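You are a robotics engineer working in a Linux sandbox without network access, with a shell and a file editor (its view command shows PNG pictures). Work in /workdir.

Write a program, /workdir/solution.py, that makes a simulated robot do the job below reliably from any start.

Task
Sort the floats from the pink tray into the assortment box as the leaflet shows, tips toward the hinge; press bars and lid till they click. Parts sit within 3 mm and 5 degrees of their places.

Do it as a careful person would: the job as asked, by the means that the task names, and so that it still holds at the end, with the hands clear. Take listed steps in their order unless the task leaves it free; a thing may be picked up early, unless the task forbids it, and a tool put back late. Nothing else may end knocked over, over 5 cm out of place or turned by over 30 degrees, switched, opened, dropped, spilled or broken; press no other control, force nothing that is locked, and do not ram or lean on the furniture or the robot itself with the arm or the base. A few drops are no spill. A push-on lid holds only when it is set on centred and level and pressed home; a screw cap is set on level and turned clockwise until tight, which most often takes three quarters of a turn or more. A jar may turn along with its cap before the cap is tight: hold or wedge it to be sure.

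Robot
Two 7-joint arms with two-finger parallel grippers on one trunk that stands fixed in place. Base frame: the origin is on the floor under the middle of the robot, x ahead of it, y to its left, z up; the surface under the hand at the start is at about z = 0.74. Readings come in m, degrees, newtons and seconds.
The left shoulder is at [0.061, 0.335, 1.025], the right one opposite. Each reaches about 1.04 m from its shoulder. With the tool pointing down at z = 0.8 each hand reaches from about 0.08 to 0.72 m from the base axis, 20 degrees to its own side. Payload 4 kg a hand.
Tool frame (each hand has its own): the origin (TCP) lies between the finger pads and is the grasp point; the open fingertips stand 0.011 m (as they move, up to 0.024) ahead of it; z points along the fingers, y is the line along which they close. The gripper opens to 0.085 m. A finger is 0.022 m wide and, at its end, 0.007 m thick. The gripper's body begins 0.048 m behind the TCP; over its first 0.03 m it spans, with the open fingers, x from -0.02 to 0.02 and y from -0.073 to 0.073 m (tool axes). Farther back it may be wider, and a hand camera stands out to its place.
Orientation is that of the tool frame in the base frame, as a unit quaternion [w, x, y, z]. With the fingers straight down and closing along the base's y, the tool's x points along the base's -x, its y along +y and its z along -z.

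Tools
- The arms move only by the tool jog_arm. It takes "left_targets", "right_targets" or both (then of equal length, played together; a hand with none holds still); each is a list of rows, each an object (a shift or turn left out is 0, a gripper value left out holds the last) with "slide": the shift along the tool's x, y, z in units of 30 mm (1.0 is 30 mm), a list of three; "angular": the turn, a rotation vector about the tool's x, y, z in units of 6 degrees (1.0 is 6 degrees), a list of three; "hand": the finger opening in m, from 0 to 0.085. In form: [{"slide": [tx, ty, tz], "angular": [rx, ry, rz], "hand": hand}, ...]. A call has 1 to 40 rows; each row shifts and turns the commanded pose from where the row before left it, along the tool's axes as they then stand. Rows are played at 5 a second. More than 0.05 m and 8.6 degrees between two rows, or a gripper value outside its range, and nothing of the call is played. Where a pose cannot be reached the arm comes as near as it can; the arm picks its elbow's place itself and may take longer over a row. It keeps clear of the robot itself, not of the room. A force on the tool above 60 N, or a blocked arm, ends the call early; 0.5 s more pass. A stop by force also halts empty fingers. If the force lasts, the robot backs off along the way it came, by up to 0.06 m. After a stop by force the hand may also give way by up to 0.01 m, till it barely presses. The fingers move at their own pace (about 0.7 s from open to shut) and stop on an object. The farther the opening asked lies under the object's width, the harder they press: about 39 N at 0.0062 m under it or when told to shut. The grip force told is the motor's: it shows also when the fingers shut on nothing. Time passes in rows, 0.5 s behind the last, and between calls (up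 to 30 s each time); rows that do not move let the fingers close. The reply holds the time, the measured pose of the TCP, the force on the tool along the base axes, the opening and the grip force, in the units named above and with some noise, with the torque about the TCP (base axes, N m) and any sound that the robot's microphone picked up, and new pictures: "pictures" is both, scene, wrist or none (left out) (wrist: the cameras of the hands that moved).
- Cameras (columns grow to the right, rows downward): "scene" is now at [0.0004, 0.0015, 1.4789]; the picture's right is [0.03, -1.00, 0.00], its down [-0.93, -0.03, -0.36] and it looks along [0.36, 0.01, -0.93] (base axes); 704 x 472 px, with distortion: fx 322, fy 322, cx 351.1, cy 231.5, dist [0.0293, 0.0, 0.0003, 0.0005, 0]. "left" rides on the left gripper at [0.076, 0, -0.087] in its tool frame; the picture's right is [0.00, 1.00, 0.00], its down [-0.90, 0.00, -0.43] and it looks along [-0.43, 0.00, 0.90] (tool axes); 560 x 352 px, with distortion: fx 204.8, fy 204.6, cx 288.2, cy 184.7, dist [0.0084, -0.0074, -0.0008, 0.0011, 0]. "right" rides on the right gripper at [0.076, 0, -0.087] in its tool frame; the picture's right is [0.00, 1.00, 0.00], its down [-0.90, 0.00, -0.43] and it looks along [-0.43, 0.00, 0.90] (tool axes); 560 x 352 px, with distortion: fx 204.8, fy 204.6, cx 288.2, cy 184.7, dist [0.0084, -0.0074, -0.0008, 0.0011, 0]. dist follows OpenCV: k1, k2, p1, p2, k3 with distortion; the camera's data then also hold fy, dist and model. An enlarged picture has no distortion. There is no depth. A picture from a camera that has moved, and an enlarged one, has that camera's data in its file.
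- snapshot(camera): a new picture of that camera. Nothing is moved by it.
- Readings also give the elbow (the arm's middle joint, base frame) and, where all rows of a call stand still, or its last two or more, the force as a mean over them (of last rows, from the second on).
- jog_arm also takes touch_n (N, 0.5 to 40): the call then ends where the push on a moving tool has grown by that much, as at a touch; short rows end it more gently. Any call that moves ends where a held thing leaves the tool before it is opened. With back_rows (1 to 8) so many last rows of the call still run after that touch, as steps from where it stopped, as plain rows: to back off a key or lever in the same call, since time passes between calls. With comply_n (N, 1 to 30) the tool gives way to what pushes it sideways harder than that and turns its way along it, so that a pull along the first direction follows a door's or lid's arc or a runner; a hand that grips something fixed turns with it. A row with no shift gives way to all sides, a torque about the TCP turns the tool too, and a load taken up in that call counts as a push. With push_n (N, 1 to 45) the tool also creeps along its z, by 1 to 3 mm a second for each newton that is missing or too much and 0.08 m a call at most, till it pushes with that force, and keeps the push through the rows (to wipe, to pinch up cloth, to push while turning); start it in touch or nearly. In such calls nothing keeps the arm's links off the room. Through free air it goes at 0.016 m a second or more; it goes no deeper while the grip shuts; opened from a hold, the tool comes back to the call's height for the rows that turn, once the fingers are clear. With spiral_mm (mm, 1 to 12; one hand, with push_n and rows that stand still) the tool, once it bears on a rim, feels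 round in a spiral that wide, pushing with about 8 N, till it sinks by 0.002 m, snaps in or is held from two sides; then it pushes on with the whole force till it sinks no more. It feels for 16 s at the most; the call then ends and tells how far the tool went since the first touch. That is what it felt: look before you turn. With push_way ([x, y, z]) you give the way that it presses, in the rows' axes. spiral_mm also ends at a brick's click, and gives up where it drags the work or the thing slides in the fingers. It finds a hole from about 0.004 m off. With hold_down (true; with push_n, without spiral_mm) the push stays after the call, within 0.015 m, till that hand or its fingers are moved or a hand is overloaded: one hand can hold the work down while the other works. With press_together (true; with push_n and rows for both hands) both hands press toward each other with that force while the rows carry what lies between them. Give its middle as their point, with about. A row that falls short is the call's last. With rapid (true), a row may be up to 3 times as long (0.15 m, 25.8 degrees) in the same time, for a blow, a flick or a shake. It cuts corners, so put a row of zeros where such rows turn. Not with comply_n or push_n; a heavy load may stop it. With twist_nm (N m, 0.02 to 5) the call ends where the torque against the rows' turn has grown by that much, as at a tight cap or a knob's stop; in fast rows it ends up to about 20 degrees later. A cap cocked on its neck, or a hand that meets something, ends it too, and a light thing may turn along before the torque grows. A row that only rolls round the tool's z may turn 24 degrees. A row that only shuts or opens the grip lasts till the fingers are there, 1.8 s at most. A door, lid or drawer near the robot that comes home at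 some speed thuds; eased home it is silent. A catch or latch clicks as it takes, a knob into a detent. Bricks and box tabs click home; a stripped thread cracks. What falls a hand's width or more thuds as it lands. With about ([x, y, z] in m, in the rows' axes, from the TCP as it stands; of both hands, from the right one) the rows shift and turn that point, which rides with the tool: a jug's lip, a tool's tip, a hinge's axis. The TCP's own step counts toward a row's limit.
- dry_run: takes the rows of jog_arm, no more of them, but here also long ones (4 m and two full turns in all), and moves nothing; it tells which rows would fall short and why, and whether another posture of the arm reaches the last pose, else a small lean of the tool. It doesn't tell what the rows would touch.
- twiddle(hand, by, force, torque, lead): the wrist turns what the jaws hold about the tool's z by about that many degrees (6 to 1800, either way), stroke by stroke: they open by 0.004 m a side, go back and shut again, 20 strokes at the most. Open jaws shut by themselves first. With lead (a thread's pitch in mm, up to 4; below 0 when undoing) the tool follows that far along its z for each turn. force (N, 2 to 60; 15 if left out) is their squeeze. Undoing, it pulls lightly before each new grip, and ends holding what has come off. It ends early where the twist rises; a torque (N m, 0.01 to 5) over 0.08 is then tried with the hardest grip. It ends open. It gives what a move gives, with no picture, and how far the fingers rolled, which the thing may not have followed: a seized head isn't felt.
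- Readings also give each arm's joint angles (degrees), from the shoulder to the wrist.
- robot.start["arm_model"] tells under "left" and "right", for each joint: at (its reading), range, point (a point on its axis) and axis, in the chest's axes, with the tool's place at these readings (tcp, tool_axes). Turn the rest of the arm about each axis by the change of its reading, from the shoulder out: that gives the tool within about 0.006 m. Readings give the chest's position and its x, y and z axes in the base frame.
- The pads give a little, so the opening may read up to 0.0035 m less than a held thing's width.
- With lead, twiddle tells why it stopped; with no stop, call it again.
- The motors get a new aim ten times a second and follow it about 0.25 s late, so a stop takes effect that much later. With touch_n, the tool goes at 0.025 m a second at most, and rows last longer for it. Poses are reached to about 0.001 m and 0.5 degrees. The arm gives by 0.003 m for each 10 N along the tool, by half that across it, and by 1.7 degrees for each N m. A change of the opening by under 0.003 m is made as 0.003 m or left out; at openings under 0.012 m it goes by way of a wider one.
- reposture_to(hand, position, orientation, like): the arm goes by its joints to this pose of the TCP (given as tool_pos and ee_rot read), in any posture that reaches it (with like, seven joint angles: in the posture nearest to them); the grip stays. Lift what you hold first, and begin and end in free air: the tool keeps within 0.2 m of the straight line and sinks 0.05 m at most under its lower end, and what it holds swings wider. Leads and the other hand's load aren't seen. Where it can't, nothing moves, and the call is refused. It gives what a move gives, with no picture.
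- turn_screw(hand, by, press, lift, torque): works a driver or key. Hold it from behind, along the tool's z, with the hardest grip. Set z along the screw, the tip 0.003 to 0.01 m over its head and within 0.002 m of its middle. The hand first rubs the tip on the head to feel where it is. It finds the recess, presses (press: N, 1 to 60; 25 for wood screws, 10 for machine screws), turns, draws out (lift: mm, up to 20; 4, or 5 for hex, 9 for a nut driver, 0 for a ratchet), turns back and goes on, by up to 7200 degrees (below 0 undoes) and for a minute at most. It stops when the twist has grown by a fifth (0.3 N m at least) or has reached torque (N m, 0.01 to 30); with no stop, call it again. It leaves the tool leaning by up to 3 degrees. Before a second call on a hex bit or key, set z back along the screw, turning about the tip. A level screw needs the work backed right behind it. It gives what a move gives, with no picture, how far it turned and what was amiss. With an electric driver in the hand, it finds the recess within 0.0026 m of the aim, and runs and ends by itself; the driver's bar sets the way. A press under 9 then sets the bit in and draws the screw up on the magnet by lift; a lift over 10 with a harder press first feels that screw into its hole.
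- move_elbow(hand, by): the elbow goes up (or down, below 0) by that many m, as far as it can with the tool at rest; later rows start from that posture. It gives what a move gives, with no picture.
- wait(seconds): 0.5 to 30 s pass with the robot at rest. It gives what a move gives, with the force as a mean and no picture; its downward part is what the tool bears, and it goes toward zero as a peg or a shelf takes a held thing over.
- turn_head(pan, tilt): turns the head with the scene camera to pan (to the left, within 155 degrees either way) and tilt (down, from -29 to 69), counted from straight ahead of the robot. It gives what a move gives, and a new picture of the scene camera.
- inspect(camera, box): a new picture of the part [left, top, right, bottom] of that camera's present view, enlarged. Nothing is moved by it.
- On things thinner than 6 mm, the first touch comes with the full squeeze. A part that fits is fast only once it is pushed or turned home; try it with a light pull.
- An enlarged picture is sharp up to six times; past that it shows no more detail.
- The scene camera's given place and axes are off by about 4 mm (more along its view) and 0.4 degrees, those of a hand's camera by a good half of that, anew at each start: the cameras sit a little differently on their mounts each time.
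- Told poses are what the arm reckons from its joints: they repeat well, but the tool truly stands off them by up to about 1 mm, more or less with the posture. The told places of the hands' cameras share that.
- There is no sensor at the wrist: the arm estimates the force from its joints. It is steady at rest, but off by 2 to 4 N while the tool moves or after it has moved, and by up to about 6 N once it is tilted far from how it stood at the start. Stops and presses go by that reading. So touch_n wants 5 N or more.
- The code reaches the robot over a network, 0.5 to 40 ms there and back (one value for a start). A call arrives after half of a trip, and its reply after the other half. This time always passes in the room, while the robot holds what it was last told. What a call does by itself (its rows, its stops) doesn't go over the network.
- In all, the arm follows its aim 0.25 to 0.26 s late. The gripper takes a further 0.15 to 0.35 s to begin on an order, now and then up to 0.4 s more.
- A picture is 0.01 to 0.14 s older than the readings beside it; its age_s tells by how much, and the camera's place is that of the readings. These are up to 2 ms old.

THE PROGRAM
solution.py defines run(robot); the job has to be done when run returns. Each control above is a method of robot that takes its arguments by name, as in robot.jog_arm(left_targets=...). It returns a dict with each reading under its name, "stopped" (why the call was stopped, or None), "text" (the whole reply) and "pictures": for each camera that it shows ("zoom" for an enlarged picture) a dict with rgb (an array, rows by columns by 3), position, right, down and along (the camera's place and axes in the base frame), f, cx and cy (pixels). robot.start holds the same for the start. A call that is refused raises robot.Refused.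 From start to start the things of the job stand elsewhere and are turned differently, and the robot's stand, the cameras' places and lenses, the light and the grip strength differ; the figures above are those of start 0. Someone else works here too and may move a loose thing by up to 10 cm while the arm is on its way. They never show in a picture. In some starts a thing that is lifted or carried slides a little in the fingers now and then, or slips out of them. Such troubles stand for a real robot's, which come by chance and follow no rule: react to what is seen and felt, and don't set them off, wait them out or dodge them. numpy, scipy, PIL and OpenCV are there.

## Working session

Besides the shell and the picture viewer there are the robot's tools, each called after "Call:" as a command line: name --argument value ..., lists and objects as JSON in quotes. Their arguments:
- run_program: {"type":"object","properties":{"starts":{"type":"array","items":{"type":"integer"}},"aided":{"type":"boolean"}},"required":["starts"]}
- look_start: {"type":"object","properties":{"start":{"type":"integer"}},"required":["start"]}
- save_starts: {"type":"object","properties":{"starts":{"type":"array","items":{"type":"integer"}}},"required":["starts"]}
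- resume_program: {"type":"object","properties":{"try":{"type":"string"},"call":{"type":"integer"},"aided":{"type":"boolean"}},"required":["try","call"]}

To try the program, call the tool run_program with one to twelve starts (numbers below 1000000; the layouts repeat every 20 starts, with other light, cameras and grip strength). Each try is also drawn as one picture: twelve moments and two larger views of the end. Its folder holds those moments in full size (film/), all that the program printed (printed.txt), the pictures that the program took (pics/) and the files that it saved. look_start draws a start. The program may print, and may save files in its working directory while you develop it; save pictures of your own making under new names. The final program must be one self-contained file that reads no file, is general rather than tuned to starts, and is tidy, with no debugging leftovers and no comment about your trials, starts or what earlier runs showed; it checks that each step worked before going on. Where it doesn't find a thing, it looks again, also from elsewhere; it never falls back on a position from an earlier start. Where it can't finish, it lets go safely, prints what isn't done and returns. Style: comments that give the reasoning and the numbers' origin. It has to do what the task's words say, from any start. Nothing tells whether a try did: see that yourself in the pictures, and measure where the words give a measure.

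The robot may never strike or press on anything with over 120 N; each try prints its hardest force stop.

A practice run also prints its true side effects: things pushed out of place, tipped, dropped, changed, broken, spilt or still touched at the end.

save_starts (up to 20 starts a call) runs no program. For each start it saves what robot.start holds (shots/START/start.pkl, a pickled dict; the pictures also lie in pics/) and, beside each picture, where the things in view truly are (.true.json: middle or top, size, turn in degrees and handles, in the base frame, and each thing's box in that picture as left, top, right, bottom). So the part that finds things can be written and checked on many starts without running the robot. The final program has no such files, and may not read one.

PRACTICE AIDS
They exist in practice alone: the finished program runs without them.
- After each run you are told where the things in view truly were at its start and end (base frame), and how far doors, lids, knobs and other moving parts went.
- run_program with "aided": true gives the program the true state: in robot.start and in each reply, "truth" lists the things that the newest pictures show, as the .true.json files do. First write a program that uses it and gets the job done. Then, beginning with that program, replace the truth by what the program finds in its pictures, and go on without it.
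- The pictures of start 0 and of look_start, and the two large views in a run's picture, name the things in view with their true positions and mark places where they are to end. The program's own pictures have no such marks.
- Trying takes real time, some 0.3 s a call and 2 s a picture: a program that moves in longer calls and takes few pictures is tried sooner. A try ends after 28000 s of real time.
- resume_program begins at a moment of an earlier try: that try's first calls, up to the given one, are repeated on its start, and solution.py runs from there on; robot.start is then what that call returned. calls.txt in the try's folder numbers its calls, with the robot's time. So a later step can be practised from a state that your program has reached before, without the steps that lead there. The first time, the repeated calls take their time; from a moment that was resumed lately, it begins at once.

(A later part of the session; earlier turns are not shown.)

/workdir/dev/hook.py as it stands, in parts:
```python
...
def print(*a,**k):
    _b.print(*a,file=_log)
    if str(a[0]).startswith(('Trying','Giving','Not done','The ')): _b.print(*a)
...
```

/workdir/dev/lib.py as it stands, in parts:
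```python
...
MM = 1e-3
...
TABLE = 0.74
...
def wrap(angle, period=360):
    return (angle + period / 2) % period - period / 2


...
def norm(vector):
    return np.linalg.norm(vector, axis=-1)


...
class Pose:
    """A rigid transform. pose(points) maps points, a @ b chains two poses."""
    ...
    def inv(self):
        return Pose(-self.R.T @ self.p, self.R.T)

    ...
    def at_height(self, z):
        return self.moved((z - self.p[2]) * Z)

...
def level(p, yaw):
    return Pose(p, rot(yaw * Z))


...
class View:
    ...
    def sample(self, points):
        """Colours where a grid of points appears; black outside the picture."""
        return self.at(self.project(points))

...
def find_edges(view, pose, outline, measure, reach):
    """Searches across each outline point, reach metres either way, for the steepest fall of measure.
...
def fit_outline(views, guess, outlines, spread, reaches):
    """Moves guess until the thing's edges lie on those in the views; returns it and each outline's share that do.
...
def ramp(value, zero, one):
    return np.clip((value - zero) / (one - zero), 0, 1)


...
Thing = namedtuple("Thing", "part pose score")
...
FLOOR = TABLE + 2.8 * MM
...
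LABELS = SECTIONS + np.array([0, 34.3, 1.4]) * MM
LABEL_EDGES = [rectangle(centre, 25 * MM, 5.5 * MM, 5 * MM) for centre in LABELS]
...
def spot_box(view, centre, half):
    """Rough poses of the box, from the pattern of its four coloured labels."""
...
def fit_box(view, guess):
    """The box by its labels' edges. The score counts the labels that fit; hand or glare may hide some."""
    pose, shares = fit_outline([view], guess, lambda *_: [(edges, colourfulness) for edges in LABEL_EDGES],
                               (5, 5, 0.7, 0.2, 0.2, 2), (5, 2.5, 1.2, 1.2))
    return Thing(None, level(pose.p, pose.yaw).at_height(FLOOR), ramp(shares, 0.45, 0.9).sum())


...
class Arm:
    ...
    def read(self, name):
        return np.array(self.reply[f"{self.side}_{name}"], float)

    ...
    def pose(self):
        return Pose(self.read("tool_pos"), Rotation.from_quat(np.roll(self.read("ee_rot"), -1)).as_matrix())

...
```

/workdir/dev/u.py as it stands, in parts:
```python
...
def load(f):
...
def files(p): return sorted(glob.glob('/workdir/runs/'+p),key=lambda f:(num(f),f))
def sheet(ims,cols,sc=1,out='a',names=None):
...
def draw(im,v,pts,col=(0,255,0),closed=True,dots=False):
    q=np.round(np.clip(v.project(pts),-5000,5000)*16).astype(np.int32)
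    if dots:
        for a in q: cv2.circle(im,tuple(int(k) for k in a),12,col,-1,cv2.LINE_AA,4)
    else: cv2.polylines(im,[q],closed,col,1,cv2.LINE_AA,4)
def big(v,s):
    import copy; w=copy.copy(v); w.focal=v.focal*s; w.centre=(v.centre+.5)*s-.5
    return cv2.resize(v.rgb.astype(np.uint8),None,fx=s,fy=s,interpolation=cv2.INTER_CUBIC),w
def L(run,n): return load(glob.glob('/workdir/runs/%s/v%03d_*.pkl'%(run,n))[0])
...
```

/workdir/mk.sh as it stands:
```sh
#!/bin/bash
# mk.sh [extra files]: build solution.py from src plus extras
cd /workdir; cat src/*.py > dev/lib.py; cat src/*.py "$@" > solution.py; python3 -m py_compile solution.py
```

```bash
cd /workdir && sed -n 331,620p src/60_job.py; cat dev/hook.py dev/drop.py dev/dropfull.py
```

```text
            raise Trouble(f"the {part.name} is no longer where it was")
        if part in FLOATS or abs(thing.pose.R[2, 1]) < 0.1:
            thing = thing._replace(pose=thing.pose.unrolled())
        tool = (thing.pose @ grasp.tool).backed(-7 * MM * part.flat)
        if arm.feel(tool, 3 * MM) or not grasp.firm:
            # A fingertip that stands on something beside the part may get past closer in,
            # and leaning pads that shut in one go would flick the part away.
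            arm.follow([arm.aim.backed(2 * MM)])
            arm.grip(2 * (part.half[1] + SNUG))
            if arm.feel(tool, 1.5 * MM) and not part.flat:
                arm.follow([arm.aim.backed(0.5 * MM)])
        try:
            arm.take(part, thing.pose)
        except Trouble:
            bench.snags.append(tool(fingertip(0) * Z))
            bench.loose.append(thing)
            raise
        bench.doubts.pop()
        return arm, thing, grasp

    def drag(self, arm, thing):
        """Draws a hemmed-in part into the open. The fingertips cling to it better than what it lies on."""
        if plan := self.bench.plan_drag(arm, thing):
            tool, shift = plan
            self.go(arm, tool.backed(HOVER), 0)
            if arm.feel(tool.backed(-5 * MM)) and arm.pose.p[2] < tool.p[2] + 6 * MM:
                arm.follow(arm.line(arm.aim, arm.aim.moved(shift), 4 * MM), push_n=6, comply_n=15)
                arm.rebase()
            arm.move(arm.aim.backed(HOVER), 8 * MM)
            self.bench.note([thing._replace(pose=thing.pose.moved(shift))], thing.pose.p, 0.01)

    def put_back(self, arm):
        """Lays the held part down in the open, where it can be taken well."""
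        spot = self.bench.plan_rest(arm)
        tool = spot @ arm.taken.inv()
        self.go(arm, tool.moved(HOVER * Z))
        self.feel_down(arm, tool)
        self.bench.loose.append(Thing(arm.part, spot, 1))
        arm.let_go()

    def hand_over(self, giver):
        """Rights a fallen part: the hands lean toward each other, and the other one takes it by its top."""
        bench, taker, fallen = self.bench, self.other(giver), giver.part
        part = next(block for block in (LONG, SHORT, BAR) if block.fallen is fallen)
        view = self.measure_load(giver)
        held = giver.held.turned(-90 * fallen.top_side(view, view.tool @ giver.held) * X)
        grasp = max(grasps(part)[:2], key=lambda grasp: norm((held @ grasp.tool).p))
        # The part's top faces the taker's side, 45 degrees up, and the giver's fingers are square to it.
        top, fingers = unit(Z + taker.sign * Y), -unit(Z + giver.sign * Y)
        side = fingers * np.sign(held.R[2, 1])
        points = bench.obstacles()
        for z, y, x in product((0.11, 0.17, 0.24), (-0.2, -0.1, 0), (0.05, 0, 0.1)):
            meeting = Pose((bench.box.p[0] + x, y, TABLE + z), np.c_[np.cross(side, top), side, top])
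            give, take = meeting @ held.inv(), meeting @ grasp.tool
            if (giver.reaches(give, give.backed(0.05)) and taker.reaches(take, take.backed(0.05))
                    and min(clearance(give, 0.04, points, held(part.surface)) + clearance(take, 0.04, points)) > 0.015):
                break
        self.go(giver, give)
        self.travel(taker, take.backed(0.05), grasp.opening + 8 * MM)
        self.arm = taker
        taker.feel(take, 4 * MM)
        taker.take(part, meeting)
        giver.let_go()
        self.go(taker, level(bench.box(0.13 * Z), taker.pose.yaw) @ Pose(R=DOWN))
        return taker

    def measure_load(self, arm):
        """Measures how the part sits in the fingers, as it may have slid or swung between the pads."""
        part = arm.part
        view = arm.look((arm.pose @ arm.held)(corners(part.half[0] + 0.015, 0.02, (-part.half[2], part.half[2]))))
        arm.held = view.tool.inv() @ part.fit_held(view, view.tool @ arm.held).pose
        return view

    # ---- setting it in place

    def install(self, place):
        bench, part, arm = self.bench, place.part, self.left if self.left.part else self.right
        if not arm.part and self.tries[self.install, (place,)] > 1:
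            self.check_box(place, strays=True)
            if bench.todo[:1] != [place]:
                return
        if not arm.part:
            arm, thing, grasp = self.pick(place)
            if cradle := bench.cradle_of(thing):
                # It only needs setting straight, which is done without lifting, as a bar may lie over it.
                self.measure_load(arm)
                goal = bench.box @ bench.plan_seat(arm, cradle) @ arm.held.inv()
                arm.feel(goal.at_height(arm.aim.p[2] + 0.5 * MM), MM, 10)
                arm.trim(goal)
                arm.let_go()
                return self.check_box(cradle)
            arm.move(arm.aim.backed(HOVER) if part in FLOATS else arm.aim.moved(HOVER * Z), 8 * MM)
            if not grasp.firm:
                return self.put_back(arm)
            if thing.part is part and not within(bench.box, BOX_HALF + 0.02, thing.pose.p):
                bench.vacated.append(thing)
        if arm.part is not part:
            arm = self.hand_over(arm)
        self.insert(arm, place)
        if part in FLOATS:
            return self.check_box(place)
        (self.snap_bar if part is BAR else self.seat_divider)(arm, place)
        bench.done.append(place)
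        if part is BAR:
            self.check_box(place)

    def insert(self, arm, place):
        """Lowers the held part into its place and lets go once it is felt to be all the way down."""
        bench, seat = self.bench, self.bench.plan_seat(arm, place)
        # The part hovers with its underside 15 mm over the rim, and is aimed finely just over its guides.
        above = RIM + 0.015 - (seat.p[2] - place.part.half[2])
        stretch = above - 0.011 if place.part in (LONG, SHORT) else 0.012
        for last in (False, True):
            self.go(arm, (bench.box @ seat @ arm.held.inv()).moved(above * Z))
            # Box and load are measured from this one spot, so that the errors of arm and camera cancel.
            # Little of the labels shows from here, which serves only if the box is about where it was.
            found = fit_box(arm.look(bench.box(LABELS[:, None] + corners(0.035, 0.015)).reshape(-1, 3)), bench.box)
            if found.score > 0.3 and norm(found.pose(LABELS) - bench.box(LABELS)).max() < 3.5 * MM:
                bench.box = found.pose
                break
            if not last:
                self.view_box(arm)
        if bench.shaken:
            self.put_back(arm)
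            raise Trouble("the box has been moved")
        self.measure_load(arm)
        goal = bench.box @ seat @ arm.held.inv()
        arm.move(goal.moved(above * Z), 5 * MM)
        if not arm.feel(goal.moved(stretch * Z), 4 * MM):
            arm.trim(goal)
        if not self.feel_down(arm, goal):
            # Catching may have swung it in the fingers, so it is taken afresh.
            arm.move(arm.aim.at_height(goal.p[2] + above + 0.02), 8 * MM)
            self.put_back(arm)
            raise Trouble(f"the {place.part.name} does not go down into its place")
        arm.let_go()

    def feel_down(self, arm, goal):
        """Where the part catches, tries a little to each side, and goes on from where it got deeper."""
        aim, lowest = goal, np.inf
        while True:
            touched = arm.feel(aim.moved(-0.5 * MM * Z), 1.5 * MM)
            height = arm.pose.p[2] - goal.p[2]
            # Fingertips on a cradle's ribs stop it up to 3 mm high; a bar on its pins' tops stands 7 mm high.
            if height < 4.5 * MM or not touched:
                return True
            if height < lowest - 3 * MM:
                lowest, centre, offsets = height, aim, list(OFFSETS)
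            if not offsets:
                return False
            aim = centre.moved(self.bench.box.R @ offsets.pop(0))
            lifted = aim.moved((height + 2.5 * MM) * Z)
            arm.follow([arm.aim.moved(2.5 * MM * Z), lifted, lifted])
            arm.trim(lifted)

    def press(self, arm, spot, highest, forces):
        """Presses on spot with shut fingertips, harder and harder until something clicks.

        Returns whether it did, and how far above spot the fingertips ended. What is met higher than
        highest is not in its place, and is not pressed.
        """
        tool = pointing_at(spot)
        self.go(arm, tool.backed(highest + 0.015), 0)
        arm.heard = ""
        if arm.feel(tool.backed(-5 * MM)) and arm.pose.p[2] - tool.p[2] < highest:
            for force in forces:
                if not arm.clicked:
                    arm.jog([{}] * 6, push_n=force)
        height = arm.pose.p[2] - tool.p[2]
        arm.move(arm.aim.moved(0.03 * Z), 6 * MM)
        return arm.clicked, height

    def top_of(self, arm, place):
        """The middle of a placed part's top, turned as the hand now is."""
        return level(self.bench.box(place.pose(place.part.half * Z)), arm.pose.yaw)

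    def seat_divider(self, arm, place):
        _, height = self.press(arm, self.top_of(arm, place), 0.012, [12])
        if abs(height) > 2.5 * MM:
            raise Trouble(f"the {place.part.name} is not down in its slots")

    def snap_bar(self, arm, place):
        early = arm.clicked
        clicked, height = self.press(arm, self.top_of(arm, place), 3.5 * MM, (15, 28, 38, 45))
        if not (early or clicked) and not -2.5 * MM < height < 0.5 * MM:
            self.bench.loose.append(Thing(BAR, self.bench.box @ place.pose, 1))
            raise Trouble("the keeper bar has not snapped onto its pins")

    def check_box(self, newest, strays=False):
        """Checks the newest part's side of the box, and after a mishap the other side too."""
        side = 1 if newest.pose.p[0] > 0 else -1
        self.check_side(side, newest, strays)
        if self.bench.shaken or strays:
            self.bench.shaken = False
            self.check_side(-side, newest, strays)

    def check_side(self, side, newest, strays):
        """Looks whether the floats on one side lie in their places, and if need be for strays.

        The view is from over that side, since a float's slope would else pass for a turn.
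        """
        bench = self.bench
        view = self.view_box(self.arm, side * SECTIONS[1, 0])
        for place in [place for place in CRADLES if place in bench.done + [newest] and place.pose.p[0] * side > 0]:
            seat = bench.box @ place.pose
            found = place.part.fit([view], seat, (2, 1.5, 0, 0, 0, 4))
            error = seat.inv() @ found.pose
            # It may yet roll to either side of its cradle, and a tilted float veers like a cone as it does.
            veer = place.part.tilt / place.part.radius
            yaw = abs(error.yaw - veer * error.p[1]) + veer * 0.8 * MM
            # The task allows 3 mm and 5 degrees. A margin is kept, unless setting it straight did not help.
            # Farther than 2 mm back, its butt lies on the end stop.
            leeway = 1 if self.tries[self.install, (place,)] > 3 else 0.85 if place in bench.done else 0.7
            off = max(norm(error.p) / (3 * MM), -error.p[0] / (2 * MM), yaw / 5)
            good = bool(found.score > 0.45 and off < leeway)
            bench.done = [other for other in bench.done if other is not place] + [place] * good
            strays = strays or not (good or self.arm.part is place.part)
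        if strays:
            centre = bench.box.at_height(TABLE).p
            bench.note(find_floats(view, centre, (0.13, 0.13)) + find_blocks(view, centre, (0.15, 0.15)), centre, 0)

    # ---- the lid

    def lid_way(self, x, turn, first_lean):
        """Tool poses and openings that swing the lid's free edge down between the parted fingers.

        The hinge has no friction: the rear finger lifts the lid, the gap is narrow where it tips over,
        and the front finger lowers it. The lifting pad rises faster than the edge, as its friction would
        else jam the lid and drag the box. The hand leans forward at the end, to keep the rear finger off it.
        """
        poses, openings = [], []
        for angle in np.arange(LID_OPEN, 7, -2.5):
            opening, shift, depth, lean = (np.interp(angle, (10, 50, 75, 100, 125, 135), values) for values in (
                (50, 40, 26, 26, 44, 50), (20, 15, 8, -8, -17, -20), (14, 14, 16, 16, 23, 27),
                (20, 15, first_lean, first_lean, first_lean, first_lean)))
            edge = Pose(lid_pose(angle)((x, -LID_LENGTH, 3 * MM)), rot(lean * X))
            poses.append(pointing_at(self.bench.box @ edge @ level((0, shift * MM, -depth * MM), turn), opening * MM))
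            openings.append(opening * MM)
        return poses, openings

    def close_lid(self):
        bench = self.bench
        for lean, arm, x, turn in product((0, 6, 12), (self.arm, self.other(self.arm)), (0.05, -0.05), (0, 180)):
            poses, openings = self.lid_way(x, turn, lean)
            if arm.reaches(poses[0].backed(0.05), *poses[::10]):
                break
        self.view_box(arm)
        if bench.shaken and not self.lid_swung:
            self.check_box(PLACES[-1])
            if bench.todo:
                return
        poses, openings = self.lid_way(x, turn, lean)
        astride = poses[0].moved(8 * MM * bench.box.R[:, 1])
        self.go(arm, astride.backed(0.045), openings[0])
        if arm.feel(astride, 3 * MM):
            raise Trouble("the fingers did not go round the lid's edge")
        self.lid_swung = True
        arm.follow(poses, openings)
        arm.move(arm.aim.moved(-0.012 * bench.box.R[:, 1]), MM)
        arm.move(arm.aim.backed(0.03), 0.01)
        # The latch is in the middle of the front wall; the shut lid's top is 38 mm over the floor.
        clicked, height = self.press(arm, bench.box @ level((0, -0.076, 0.038), turn), 0.016, (12, 22, 32, 45))
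        if not clicked and not -3 * MM < height < MM:
            raise Trouble("the lid has not clicked shut")
        bench.lid_open = False


def run(robot):
    job = Job(robot)
    try:
        job.work()
    except Trouble as trouble:
        print(f"Giving up: {trouble}.")
    finally:
        job.finish()


import pickle as _pk, sys as _sys, time as _time, builtins as _b
_n=[0]; _truth=[None]; _J=[None]; _log=open('log.txt','w',buffering=1); _t0=_time.time()
def print(*a,**k):
    _b.print(*a,file=_log)
    if str(a[0]).startswith(('Trying','Giving','Not done','The ')): _b.print(*a)
np.set_printoptions(suppress=True,precision=1,linewidth=170)
def P(p): return '(%s|%s)'%(' '.join('%.1f'%v for v in p.p/MM),' '.join('%.1f'%v for v in rotvec(p.R)))
def T(t): return '%s%s %s %.2f'%(t.part.name if t.part else 'box','' if getattr(t.part,'fallen',1) else '*',P(t.pose),t.score)
def dump(name,view,**kw):
    _n[0]+=1; name='v%03d_%s'%(_n[0],name); view.name=name
    d=dict(png=cv2.imencode('.png',view.rgb.clip(0,255).astype(np.uint8))[1],told=(view.pose.p,view.pose.R),pose=(view.pose.p,view.pose.R),focal=view.focal,centre=view.centre,truth=_truth[0])
    if hasattr(view,'tool'): kw['tool']=view.tool
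    if _J[0].bench.box: kw['box']=_J[0].bench.box
    for k,v in kw.items(): d[k]=('P',v.p,v.R) if isinstance(v,Pose) else v
    _pk.dump(d,open(name+'.pkl','wb')); print('  view',name)
_calls=[0]
class _R:
    def __init__(s,r): s.r=r; s.start=r.start; s.Refused=r.Refused
    def __getattr__(s,k):
        def f(**a):
            _calls[0]+=1; r=getattr(s.r,k)(**a)
            if r.get('truth') and r.get('pictures'): _truth[0]=r['truth']
            if k=='inspect' and a['camera']=='scene': dump('scene',View(r['pictures']['zoom']))
            if k=='move_elbow': print('   elbow',r[a['hand']+'_joint angles'],r[a['hand']+'_tool_pos'],r['t'])
            return r
        return f
_jog=Arm.jog
def _j(self,rows,**o):
    try: return _jog(self,rows,**o)
    finally:
        r=self.reply
        print('   jog#%d'%_calls[0],self.side[0],len(rows),o or '','t%.0f'%r['t'],self.pose.p/MM,'y%.0f'%self.pose.yaw,'w%.1f'%(self.width/MM),'g%.0f'%self.read('finger_force'),'F',self.read('contact_force'),'j',self.joints[[0,1,2,6]].astype(int),(r.get('stopped') or '').replace('the force on the tool changed by as much as was asked; the commanded pose now lies on the row\'s line, as far along as the tool got','touch'),r.get('heard') or '')
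Arm.jog=_j
_look=Arm.look
def _l(self,pts):
    v=_look(self,pts); dump(_sys._getframe(1).f_code.co_name,v,held=self.held if self.part else None,part=self.part and self.part.name,width=self.width); return v
Arm.look=_l
def _wrap(owner,name,after,before=None):
    f=owner[name] if isinstance(owner,dict) else getattr(owner,name)
    def g(*a,**k):
        s=before(*a) if before else None
        r=f(*a,**k)
        if after: after(r,s,*a)
        return r
    if isinstance(owner,dict): owner[name]=g
    else: setattr(owner,name,g)
def _true(t):
    c=[q for q in _truth[0] or [] if (t.part.name if t.part else 'box') in q['name']]
    if not c: return ''
    q=min(c,key=lambda q:norm(np.array(q['centre'])-t.pose.p)); return 'err %s %.0f'%((t.pose.p-q['centre'])/MM,wrap(t.pose.yaw-q['yaw'],180))
def _fit(r,s,*a):
    c=_sys._getframe(2).f_code.co_name
    if c in('pick','measure_load'): print('  fit',c,T(r),'d',P(a[2].inv()@r.pose),_true(r))
    if c=='check_side':
        e=a[2].inv()@r.pose; x=''
        if _truth[0] and any(r.part.name in q['name'] for q in _truth[0]) and any('box' in q['name'] for q in _truth[0]):
            b=[q for q in _truth[0] if 'box' in q['name']][0]; q=min([q for q in _truth[0] if r.part.name in q['name']],key=lambda q:norm(np.array(q['centre'])-r.pose.p))
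            x='true '+P((level((*b['centre'][:2],FLOOR),_J[0].bench.box.yaw)@_J[0].bench.box.inv()@a[2]).inv()@level(q['centre'],q['yaw']))
        print('   chk',r.part.name,P(e),'%.2f'%r.score,x)
_wrap(Float,'fit',_fit); _wrap(Block,'fit',_fit)
_wrap(globals(),'fit_box',lambda r,s,*a:print('  fit_box',T(r),_true(r)))
_wrap(globals(),'find_tray',lambda r,s,*a:print('  tray',r and P(r)))
_wrap(Arm,'calibrate',lambda r,s,a:print('  calib',a.side,'%.2f'%r[0],P(MOUNT.inv()@r[1])))
_wrap(Bench,'note',lambda r,s,b,things,*a:[print('   seen','+' if any(t is q for q in r) else '-',T(t),_true(t)) for t in things if t.score>.42])
_wrap(Bench,'plan_grasp',lambda r,s,b,a,t,*x:_sys._getframe(2).f_code.co_name=='pick' and print('  grasp',r and (P(r.tool),round(r.opening/MM),r.firm,round(r.cost,1))))
_wrap(Bench,'plan_drag',lambda r,s,*a:print('  dragplan',r and (P(r[0]),r[1]/MM)))
_wrap(Job,'press',lambda r,s,*a:print('  press',r[0],'%.1f'%(r[1]/MM)))
_wrap(Job,'measure_load',lambda r,s,j,a:print('  load',P(a.held),'change',P(s.inv()@a.held)),lambda j,a:a.held)
for _k in ('install','close_lid','return_tray','draw_tray','clear_tray','hand_over','put_back','find_box','insert','check_box','drag'):
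    _wrap(Job,_k,None,lambda j,*a,_k=_k:print('==' if _k in('install','close_lid','return_tray') else ' -',_k,*[('%d %s'%(PLACES.index(x),x.part.name) if isinstance(x,Place) else x/MM if isinstance(x,np.ndarray) else '') for x in a],'#%d real %.0f'%(_calls[0],_time.time()-_t0)))
_init=Job.__init__
def _i(self,robot): _J[0]=self; _init(self,_R(robot))
Job.__init__=_i
_finish=Job.finish
def _f(self):
    _finish(self)
    r=self.robot.snapshot(camera='scene')
    if r.get('truth'): _pk.dump(r['truth'],open('end.pkl','wb'))
Job.finish=_f

_follow=Arm.follow; _rng=[None]; _drops=Counter()
def _fo(self,poses,opening=None,**o):
    names=[_sys._getframe(k).f_code.co_name for k in (1,2,3)]
    if _rng[0] is None: _rng[0]=np.random.default_rng(int(self.robot.start['pictures']['scene']['rgb'].sum())+_SEED)
    if self.part and names==['travel','go','insert'] and len(poses)>5:
        place=_sys._getframe(3).f_locals['place']; k=PLACES.index(place)
        if _drops[k]<_MOST and _rng[0].random()<_CHANCE(self.part):
            _drops[k]+=1; _J[0].tries[_J[0].install,(place,)]=1
            n=min(int(_rng[0].uniform(_FROM,1.1)*len(poses)),len(poses)-1)
            if n>36: _follow(self,poses[:n-5]); poses=poses[n-5:]; n=5
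            part,self.part=self.part,None; way=(poses+[poses[-1]]*3)[:n+3]
            _follow(self,way,[part.squeeze]*n+[self.width+.012]*3)
            print('FORCED DROP',part.name,_J[0].bench.box.inv()(poses[n].p)/MM)
            raise Trouble('forced drop')
    return _follow(self,poses,opening,**o)
Arm.follow=_fo
_pr=print
def print(*a,**k):
    if str(a[0]).startswith('Trying'): _b.print(*a,file=_log)
    else: _pr(*a)
_SEED,_MOST,_FROM=0,1,0.2; _CHANCE=lambda part:0.75 if part is BAR else 0.25 if part in FLOATS else 0
```

```bash
cd /workdir && cat dev/u.py ed.py sm.py br.sh; ls; ls runs | tail -20; cat dev/st.py
```

```text
import sys;sys.tracebacklimit=-3 if 0 else 3
import sys,pickle,glob,re,time
sys.path.insert(0,'/workdir/dev')
from lib import *
np.set_printoptions(suppress=True,precision=2,linewidth=170)
def load(f):
    d=pickle.load(open(f,'rb')); v=View.__new__(View)
    if 'png' in d: d['rgb']=cv2.imdecode(d.pop('png'),1)
    v.rgb=d.pop('rgb').astype(np.float32); v.told=Pose(*d.pop('told')); v.pose=Pose(*d.pop('pose')); v.size=np.array(v.rgb.shape[1::-1])
    for k,x in d.items(): setattr(v,k,Pose(*x[1:]) if isinstance(x,tuple) and len(x)==3 and isinstance(x[0],str) and x[0]=='P' else x)
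    if '/007_' in f:
        v.centre=v.centre-0.5
        if hasattr(v,'tool'):
            v.mount=Pose(np.array([75.75,0,-87])*MM,rot([-19.99,-19.99,88.36])); v.tool=Pose(v.tool.p,v.told.R@v.mount.R.T); v.told=v.pose=v.tool@v.mount
    if re.search(r'/0(09|10|11|12)_',f) and hasattr(v,'tool') and v.pose.p[2]<1.3: v.pose=v.pose@Pose(np.array([0,.38,-1.93])*MM)
    return v
def num(f): return int(re.search(r'start(\d+)',f).group(1))
def files(p): return sorted(glob.glob('/workdir/runs/'+p),key=lambda f:(num(f),f))
def sheet(ims,cols,sc=1,out='a',names=None):
    ims=[np.clip(i,0,255).astype(np.uint8) for i in ims]; ims=[np.dstack([i]*3) if i.ndim==2 else i for i in ims]
    h=max(i.shape[0] for i in ims);w=max(i.shape[1] for i in ims);o=[]
    for n,i in enumerate(ims):
        c=np.zeros((h,w,3),np.uint8);c[:i.shape[0],:i.shape[1]]=i
        c=cv2.resize(c,None,fx=sc,fy=sc,interpolation=cv2.INTER_CUBIC if sc>1 else cv2.INTER_AREA)
        if names: cv2.putText(c,str(names[n]),(3,13),0,0.5,(0,255,255),1)
        o.append(c)
    while len(o)%cols:o.append(o[0]*0)
    cv2.imwrite('/workdir/pics/%s.png'%out,np.vstack([np.hstack(o[r:r+cols]) for r in range(0,len(o),cols)])[...,::-1])
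def draw(im,v,pts,col=(0,255,0),closed=True,dots=False):
    q=np.round(np.clip(v.project(pts),-5000,5000)*16).astype(np.int32)
    if dots:
        for a in q: cv2.circle(im,tuple(int(k) for k in a),12,col,-1,cv2.LINE_AA,4)
    else: cv2.polylines(im,[q],closed,col,1,cv2.LINE_AA,4)
def big(v,s):
    import copy; w=copy.copy(v); w.focal=v.focal*s; w.centre=(v.centre+.5)*s-.5
    return cv2.resize(v.rgb.astype(np.uint8),None,fx=s,fy=s,interpolation=cv2.INTER_CUBIC),w
def L(run,n): return load(glob.glob('/workdir/runs/%s/v%03d_*.pkl'%(run,n))[0])
def P(p): return '(%s|%s)'%(' '.join('%.1f'%v for v in p.p/MM),' '.join('%.1f'%v for v in rotvec(p.R)))
def show(v,things,s=1.5):
    im,w=big(v,s)
    for (part,pose,*_),col in zip(things,[(0,255,0),(255,255,0),(0,255,255)]*20):
        if isinstance(part,Block):
            draw(im,w,pose(part.silhouette(pose.inv()(v.pose.p)).points),col,dots=True)
        else:
            p,n,sg=part.skin(pose.inv()(v.pose.p)); draw(im,w,pose(p[sg==-1]),col,dots=True)
    return im
def sub(p,*pairs):
    p='/workdir/'+p; s=open(p).read()
    for a,b in zip(pairs[::2],pairs[1::2]):
        assert s.count(a)==1,(s.count(a),a)
        s=s.replace(a,b)
    open(p,'w').write(s)
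def cut(p,a,b,new):
    p='/workdir/'+p; s=open(p).read(); assert s.count(a)==1,(s.count(a),a); i=s.index(a); j=s.index(b,i+1) if b else len(s)
    open(p,'w').write(s[:i]+new+s[j:])
import sys,re,glob,numpy as np
# one line per run: per step calls / touches / box shift seen
for r in sorted(glob.glob('runs/'+sys.argv[1]+'*')):
    t=open(r+'/log.txt').read(); out=[]; last=None; parts=re.split(r'^(?===)',t,flags=re.M)
    for p in parts[1:]:
        h=p.split('\n')[0].split(); n=h[2] if h[1]=='install' else h[1][:3]
        ins=p.split('- insert')[-1] if '- insert' in p else ''
        k=len(re.findall(r'\): touch',ins)); s=n+(':t%d'%k if k>(2 if 'press' in p else 1) else '')
        for m in re.finditer(r'fit_box box \((\S+) (\S+) \S+\|\S+ \S+ (\S+)\) (\S+)',p):
            b=np.array(m.groups(),float)
            if b[3]<1.5: continue
            if last is not None and (np.hypot(*(b-last)[:2])>2.2 or abs(b-last)[2]>.7): s+='[box%.0fmm,%.1f]'%(np.hypot(*(b-last)[:2]),(b-last)[2])
            last=b
        for w,c in (('put_back','P'),('hand_over','H'),('draw_tray','D'),('_scene','s'),('left the tool','DROP'),('Trying','!')):
            if w in p: s+=c
        for m in re.finditer(r'change \((.*?)\|(.*?)\)',p):
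            a=np.array((m.group(1)+' '+m.group(2)).split(),float)
            if abs(a[0])>1.5 or abs(a[4])>2: s+='{slid %.1f p%.1f}'%(a[0],a[4])
        out.append(s)
    print(r[5:],' '.join(out))
#!/bin/bash
# brief log
grep -nE "FORCED|Trying|grasp|dragplan|hand_over|put_back|^  load|^== |fit pick|seen \+ .*divider\*" runs/$1/log.txt | grep -v "${X:-^$}" | sed 's/np.float64//; s/  */ /g; s/ d (.*) err/ err/; s/Trying again/!/; s/#[0-9]* real.*//' | awk '/fit pick/{k++; if(k%2)next} {print}' | cut -c1-${W:-125} | sed -n "${2:-1},${3:-999}p"
__pycache__
at.sh
br.sh
dev
e.py
ed.py
lg.sh
lgn.sh
mk.sh
mont.py
oc.sh
old
pics
runs
shots
sm.py
solution.py
src
start0
027_start17
027_start2
027_start8
028_start0
028_start11
028_start17
028_start2
028_start8
029_start0
029_start11
029_start2
029_start8
030_start13
030_start14
030_start15
030_start18
030_start19
030_start3
030_start6
030_start7
from u import *
class R: pass
def state(run,name):
    """bench as at the last peer that led to a grasp plan"""
    log=open('/workdir/runs/%s/log.txt'%run).read()
    n=name or re.findall(r'view (v\d+)_peer\n(?:   seen.*\n)*  grasp None',log)[0]
    v=L(run,int(n[1:])); b=Bench(); b.box=v.box; head=log[:log.index(n)]
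    t=[float(x) for x in re.split('[ |]',re.findall(r'tray \((.*)\)',head)[-1])]; b.tray=level(np.array(t[:3])*MM,t[5])
    k=int(re.findall(r'== install (\d+)',head)[-1]); b.done=PLACES[:k]
    m=re.search(r'seen \+ %s \(([^)]*)\)'%PLACES[k].part.name,log[log.index(n):]); t=[float(x) for x in re.split('[ |]',m.group(1))]
    th=Thing(PLACES[k].part,Pose(np.array(t[:3])*MM,rot(t[3:])),1); b.loose=[th]
    r=R(); r.start=pickle.load(open('/workdir/shots/%d/start.pkl'%(num(run)%20),'rb'))
    return b,Arm(r,'left'),th
if __name__=='__main__':
  for s in (7,3,14,18,13):
    b,a,th=state('030_start%d'%s,None); t0=time.time(); g=b.plan_grasp(a,th); d=b.plan_drag(a,th)
    print(s,P(b.box.inv()@th.pose),g and (P(g.tool),g.cost),d and (P(th.pose.inv()@d[0]),th.pose.R.T@d[1]/MM),round(time.time()-t0))
```

```bash
cd /workdir && grep -n "fit_box\|view_box\|Trying\|FORCED\|^==" runs/030_start19/log.txt | tail -60 | cut -c1-130 | head -45; df -h /workdir | tail -1
```

```text
4455:  fit_box box (495.3 -17.2 742.8|0.0 0.0 19.5) 0.00 err [ 30.3 -23.2 -14.2] -1
4456:  fit_box box (478.3 -25.7 742.8|0.0 0.0 17.8) 0.00 err [ 13.3 -31.7 -14.2] -2
4457:Trying again: the box is not where it seemed to be.
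4458:== install 8 lime float #1499 real 3110
4461:  view v399_view_box
4462:  fit_box box (466.1 6.8 742.8|0.0 0.0 19.6) 0.11 err [  1.1   0.8 -14.2] -0
4463:  fit_box box (466.1 6.8 742.8|0.0 0.0 19.6) 0.18 err [  1.1   0.8 -14.2] -0
4464:  fit_box box (497.0 -17.7 742.8|0.0 0.0 19.1) 0.00 err [ 32.  -23.7 -14.2] -1
4465:  fit_box box (480.6 -23.7 742.8|0.0 0.0 18.3) 0.00 err [ 15.6 -29.7 -14.2] -2
4467:  view v400_view_box
4468:  fit_box box (465.2 6.6 742.8|0.0 0.0 19.4) 0.29 err [  0.2   0.6 -14.2] -1
4469:  fit_box box (465.3 6.7 742.8|0.0 0.0 19.4) 0.29 err [  0.3   0.7 -14.2] -1
4470:  fit_box box (499.6 -30.3 742.8|0.0 0.0 18.6) 0.00 err [ 34.6 -36.3 -14.2] -1
4471:  fit_box box (482.7 -32.2 742.8|0.0 0.0 25.9) 0.00 err [ 17.7 -38.2 -14.2] 6
4479:  fit_box box (466.7 6.5 742.8|0.0 0.0 19.6) 1.46 err [  1.7   0.5 -14.2] -0
4480:  fit_box box (503.0 -22.2 742.8|0.0 0.0 19.7) 0.00 err [ 38.  -28.2 -14.2] -0
4481:  fit_box box (469.7 -31.3 742.8|0.0 0.0 20.5) 0.00 err [  4.7 -37.3 -14.2] 0
4482:  fit_box box (311.3 318.0 742.8|0.0 0.0 56.3) 0.00 err [-153.7  312.   -14.2] 36
4487:  fit_box box (465.1 6.8 742.8|0.0 0.0 19.7) 2.00 err [  0.1   0.8 -14.2] -0
4488:  fit_box box (480.5 -28.4 742.8|0.0 0.0 17.2) 0.00 err [ 15.5 -34.4 -14.2] -3
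4489:  fit_box box (495.9 -22.8 742.8|0.0 0.0 17.4) 0.00 err [ 30.9 -28.8 -14.2] -3
4496:  view v405_view_box
4497:  fit_box box (465.7 7.0 742.8|0.0 0.0 19.7) 0.18 err [  0.7   1.  -14.2] -0
4498:  fit_box box (465.6 7.1 742.8|0.0 0.0 19.7) 0.36 err [  0.6   1.1 -14.2] -0
4499:  fit_box box (495.9 -19.4 742.8|0.0 0.0 17.7) 0.00 err [ 30.9 -25.4 -14.2] -2
4500:  fit_box box (480.6 -30.5 742.8|0.0 0.0 24.1) 0.00 err [ 15.6 -36.5 -14.2] 4
4503:  view v406_view_box
4504:  fit_box box (466.2 6.7 742.8|0.0 0.0 19.7) 0.04 err [  1.2   0.7 -14.2] -0
4505:  fit_box box (466.1 6.7 742.8|0.0 0.0 19.8) 0.15 err [  1.1   0.7 -14.2] -0
4506:  fit_box box (495.0 -22.6 742.8|0.0 0.0 17.6) 0.00 err [ 30.  -28.6 -14.2] -2
4507:  fit_box box (478.8 -26.7 742.8|0.0 0.0 17.2) 0.00 err [ 13.8 -32.7 -14.2] -3
4508:Trying again: the box is not where it seemed to be.
4509:== install 8 lime float #1524 real 3149
4512:  view v407_view_box
4513:  fit_box box (465.9 6.8 742.8|0.0 0.0 19.6) 0.00 err [  0.9   0.8 -14.2] -0
4514:  fit_box box (466.0 6.8 742.8|0.0 0.0 19.6) 0.00 err [  1.    0.8 -14.2] -0
4515:  fit_box box (496.6 -16.3 742.8|0.0 0.0 19.8) 0.00 err [ 31.6 -22.3 -14.2] -0
4516:  fit_box box (488.5 -20.5 742.8|0.0 0.0 18.7) 0.00 err [ 23.5 -26.5 -14.2] -1
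4518:  view v408_view_box
4519:  fit_box box (464.5 7.7 742.8|0.0 0.0 18.9) 0.18 err [ -0.5   1.7 -14.2] -1
4520:  fit_box box (464.3 7.5 742.8|0.0 0.0 18.8) 0.29 err [ -0.7   1.5 -14.2] -1
4521:  fit_box box (499.7 -31.5 742.8|0.0 0.0 18.3) 0.00 err [ 34.7 -37.5 -14.2] -2
4522:  fit_box box (486.9 -26.8 742.8|0.0 0.0 25.2) 0.00 err [ 21.9 -32.8 -14.2] 5
4530:  fit_box box (466.8 6.6 742.8|0.0 0.0 19.6) 1.39 err [  1.8   0.6 -14.2] -0
4531:  fit_box box (500.5 -21.5 742.8|0.0 0.0 21.2) 0.00 err [ 35.5 -27.5 -14.2] 1
/dev/vda        252G  7.2G   74G   9% /
```

```bash
cd /workdir && ./mk.sh && cd dev && cat > fb.py <<'E'
from u import *
ims=[]
for n in (399,405,407):
    v=L('030_start19',n); t=fit_box(v,v.box); im,w=big(v,1.5)
    for e in LABEL_EDGES:
        g,px,_=find_edges(v,t.pose,e,colourfulness,1.2*MM)
        draw(im,w,t.pose(e.points),(0,255,0),dots=True)
        for a,b in zip(g,px):
            if a: cv2.circle(im,tuple(int(k) for k in ((b+.5)*1.5-.5)*16),12,(255,0,255),-1,cv2.LINE_AA,4)
    ims.append(im); print(v.size,v.focal,t.score)
sheet(ims[:2],1)
E
python3 fb.py
```

```text
[560 350] [336.7 336.7] 0.11111111111111108
[560 350] [340.5 340.5] 0.24999999999999997
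[560 350] [335.6 335.6] 0.0
```

View /workdir/pics/a.png

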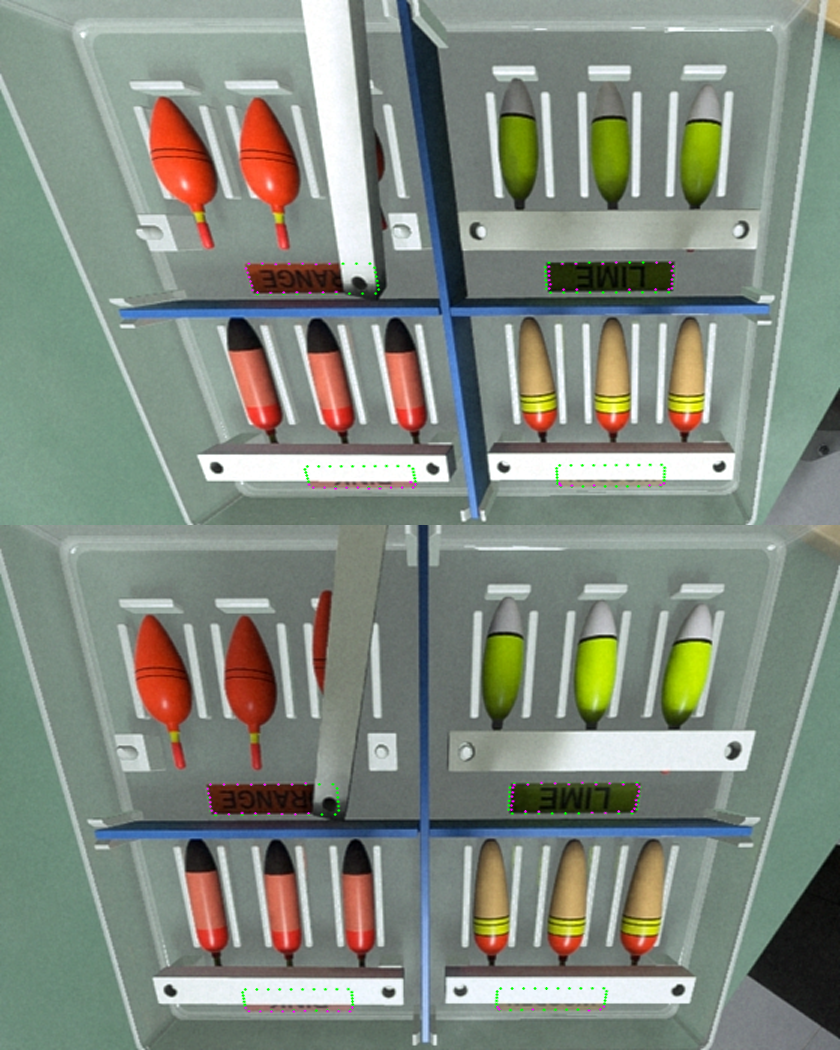

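```bash
cd /workdir/dev && cat > fb2.py <<'E'
from u import *
import lib,random
random.seed(1)
def mk(measure,lo=0.45,hi=0.9):
    def f(view,guess):
        pose, shares = fit_outline([view], guess, lambda *_: [(edges, measure) for edges in LABEL_EDGES],(5, 5, 0.7, 0.2, 0.2, 2), (5, 2.5, 1.2, 1.2))
        return Thing(None, level(pose.p, pose.yaw).at_height(FLOOR), ramp(shares, lo,hi).sum()),pose.p[2]-FLOOR
    return f
F=[mk(colourfulness),mk(lambda c:(c.max(-1)-2*c.min(-1))/25),mk(lambda c:(c.max(-1)-1.4*c.min(-1))/18),mk(lambda c:np.ptp(c,axis=-1)/(c.max(-1)+60)/0.08)]
for kind in ('view_box','insert'):
    fs=files('02[56]_*/v*_%s.pkl'%kind)+files('030_*/v*_%s.pkl'%kind); fs=random.sample(fs,220)+[f for f in files('030_start19/v40*_%s.pkl'%kind)]
    S=[];D=[];Fa=[];Zs=[]
    for f in fs:
        v=load(f); b=[q for q in v.truth or [] if 'box' in q['name']]
        if not b or norm(np.array(b[0]['centre'][:2])-v.box.p[:2])>4*MM: continue
        r=[g(v,v.box) for g in F]; S.append([t.score for t,_ in r]); Zs.append([z/MM for _,z in r])
        D.append([[*((r[0][0].pose.inv()@t.pose).p[:2]/MM),(r[0][0].pose.inv()@t.pose).yaw] for t,_ in r])
        if kind=='view_box' and len(S)%4==0:
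            ro=[x for x in spot_box(v,v.box.at_height(TABLE).p,(.2,.2)) if norm(x.p-v.box.p)>.015 or abs(wrap(x.yaw-v.box.yaw))>15]+[v.box@Pose(np.array(o)*MM) for o in ((12,0,0),(-15,0,0),(0,11,0),(0,-11,0))]
            Fa.append([max([0]+[t.score for t in [g(v,x)[0] for x in ro] if norm(t.pose.p-v.box.p)>.006]) for g in F])
    S,D,Fa=np.array(S),np.array(D),np.array(Fa)
    print(kind,len(S)); print(np.percentile(S,[0,2,5,10,25,50],axis=0).T); print('z',np.mean(Zs,0),np.std(Zs,0))
    g=S[:,0]>1; print('mean',D[g].mean(0).ravel(),'\nsd',D[g].std(0).ravel(),'\nmax',abs(D[g]).max(0).ravel())
    if len(Fa): print('false',np.percentile(Fa,[50,90,100],axis=0).T)
E
time python3 fb2.py
```

```text
view_box 220
[[0.   0.06 0.22 0.39 2.   3.09]
 [0.5  0.95 1.03 1.12 1.39 1.85]
 [0.85 1.18 1.34 1.53 2.   2.45]
 [0.   0.06 0.11 0.29 1.26 1.99]]
z [-0.1   0.03  0.04  0.13] [0.42 0.53 0.49 0.55]
mean [ 0.    0.   -0.    0.04  0.07 -0.05  0.02  0.01 -0.01 -0.   -0.05 -0.01] 
sd [0.   0.   0.   0.25 0.15 0.13 0.15 0.06 0.06 0.17 0.16 0.09] 
max [0.   0.   0.   0.88 0.43 0.38 0.48 0.36 0.27 0.48 0.58 0.33]
false [[0.43 1.98 2.  ]
 [0.18 1.72 2.  ]
 [0.36 2.   2.  ]
 [0.11 2.   2.  ]]
insert 220
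[[0.39 0.6  0.64 0.77 1.   1.36]
 [0.   0.   0.11 0.36 0.91 1.04]
 [0.   0.22 0.29 0.8  1.   1.26]
 [0.   0.11 0.43 0.67 1.   1.26]]
z [-0.56 -0.52 -0.55 -0.44] [0.77 0.73 0.74 0.77]
mean [ 0.    0.   -0.   -0.    0.01  0.01 -0.01  0.03  0.    0.05 -0.06  0.01] 
sd [0.   0.   0.   0.26 0.34 0.17 0.19 0.19 0.11 0.22 0.25 0.13] 
max [0.   0.   0.   1.25 2.34 1.24 1.04 1.33 0.7  1.23 2.   1.01]
real	0m56.532s
user	0m56.086s
sys	0m0.291s
```

```bash
cd /workdir/dev && cat > fb3.py <<'E'
exec(open('fb2.py').read().split("for kind")[0])
F=[F[0],F[2]]
R=[]
for f in files('02[56]_*/v*_insert.pkl')+files('030_*/v*_insert.pkl'):
    v=load(f); b=[q for q in v.truth or [] if 'box' in q['name']]
    if not b or norm(np.array(b[0]['centre'][:2])-v.box.p[:2])>3*MM: continue
    r=[g(v,v.box)[0] for g in F]
    R.append([[t.score,norm(t.pose(LABELS)-v.box(LABELS)).max()/MM] for t in r])
R=np.array(R); print(len(R))
for m in (0,.2,.4):
    w=R[:,1,0]>R[:,0,0]+m; print(m,w.sum(),np.percentile(R[w,0,1],[50,90,100]),np.percentile(R[w,1,1],[50,90,100]))
print(np.percentile(R[:,:,1],[50,90,99,100],axis=0).T)
E
time python3 fb3.py
```

```text
306
0 76 [0.62 1.22 5.47] [0.65 1.18 2.13]
0.2 36 [0.51 0.97 5.47] [0.55 1.12 2.05]
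0.4 16 [0.5  0.89 5.47] [0.53 0.86 0.88]
[[0.62 1.17 2.89 5.47]
 [0.66 1.3  2.74 3.72]]
real	0m11.466s
user	0m11.464s
sys	0m0.118s
```

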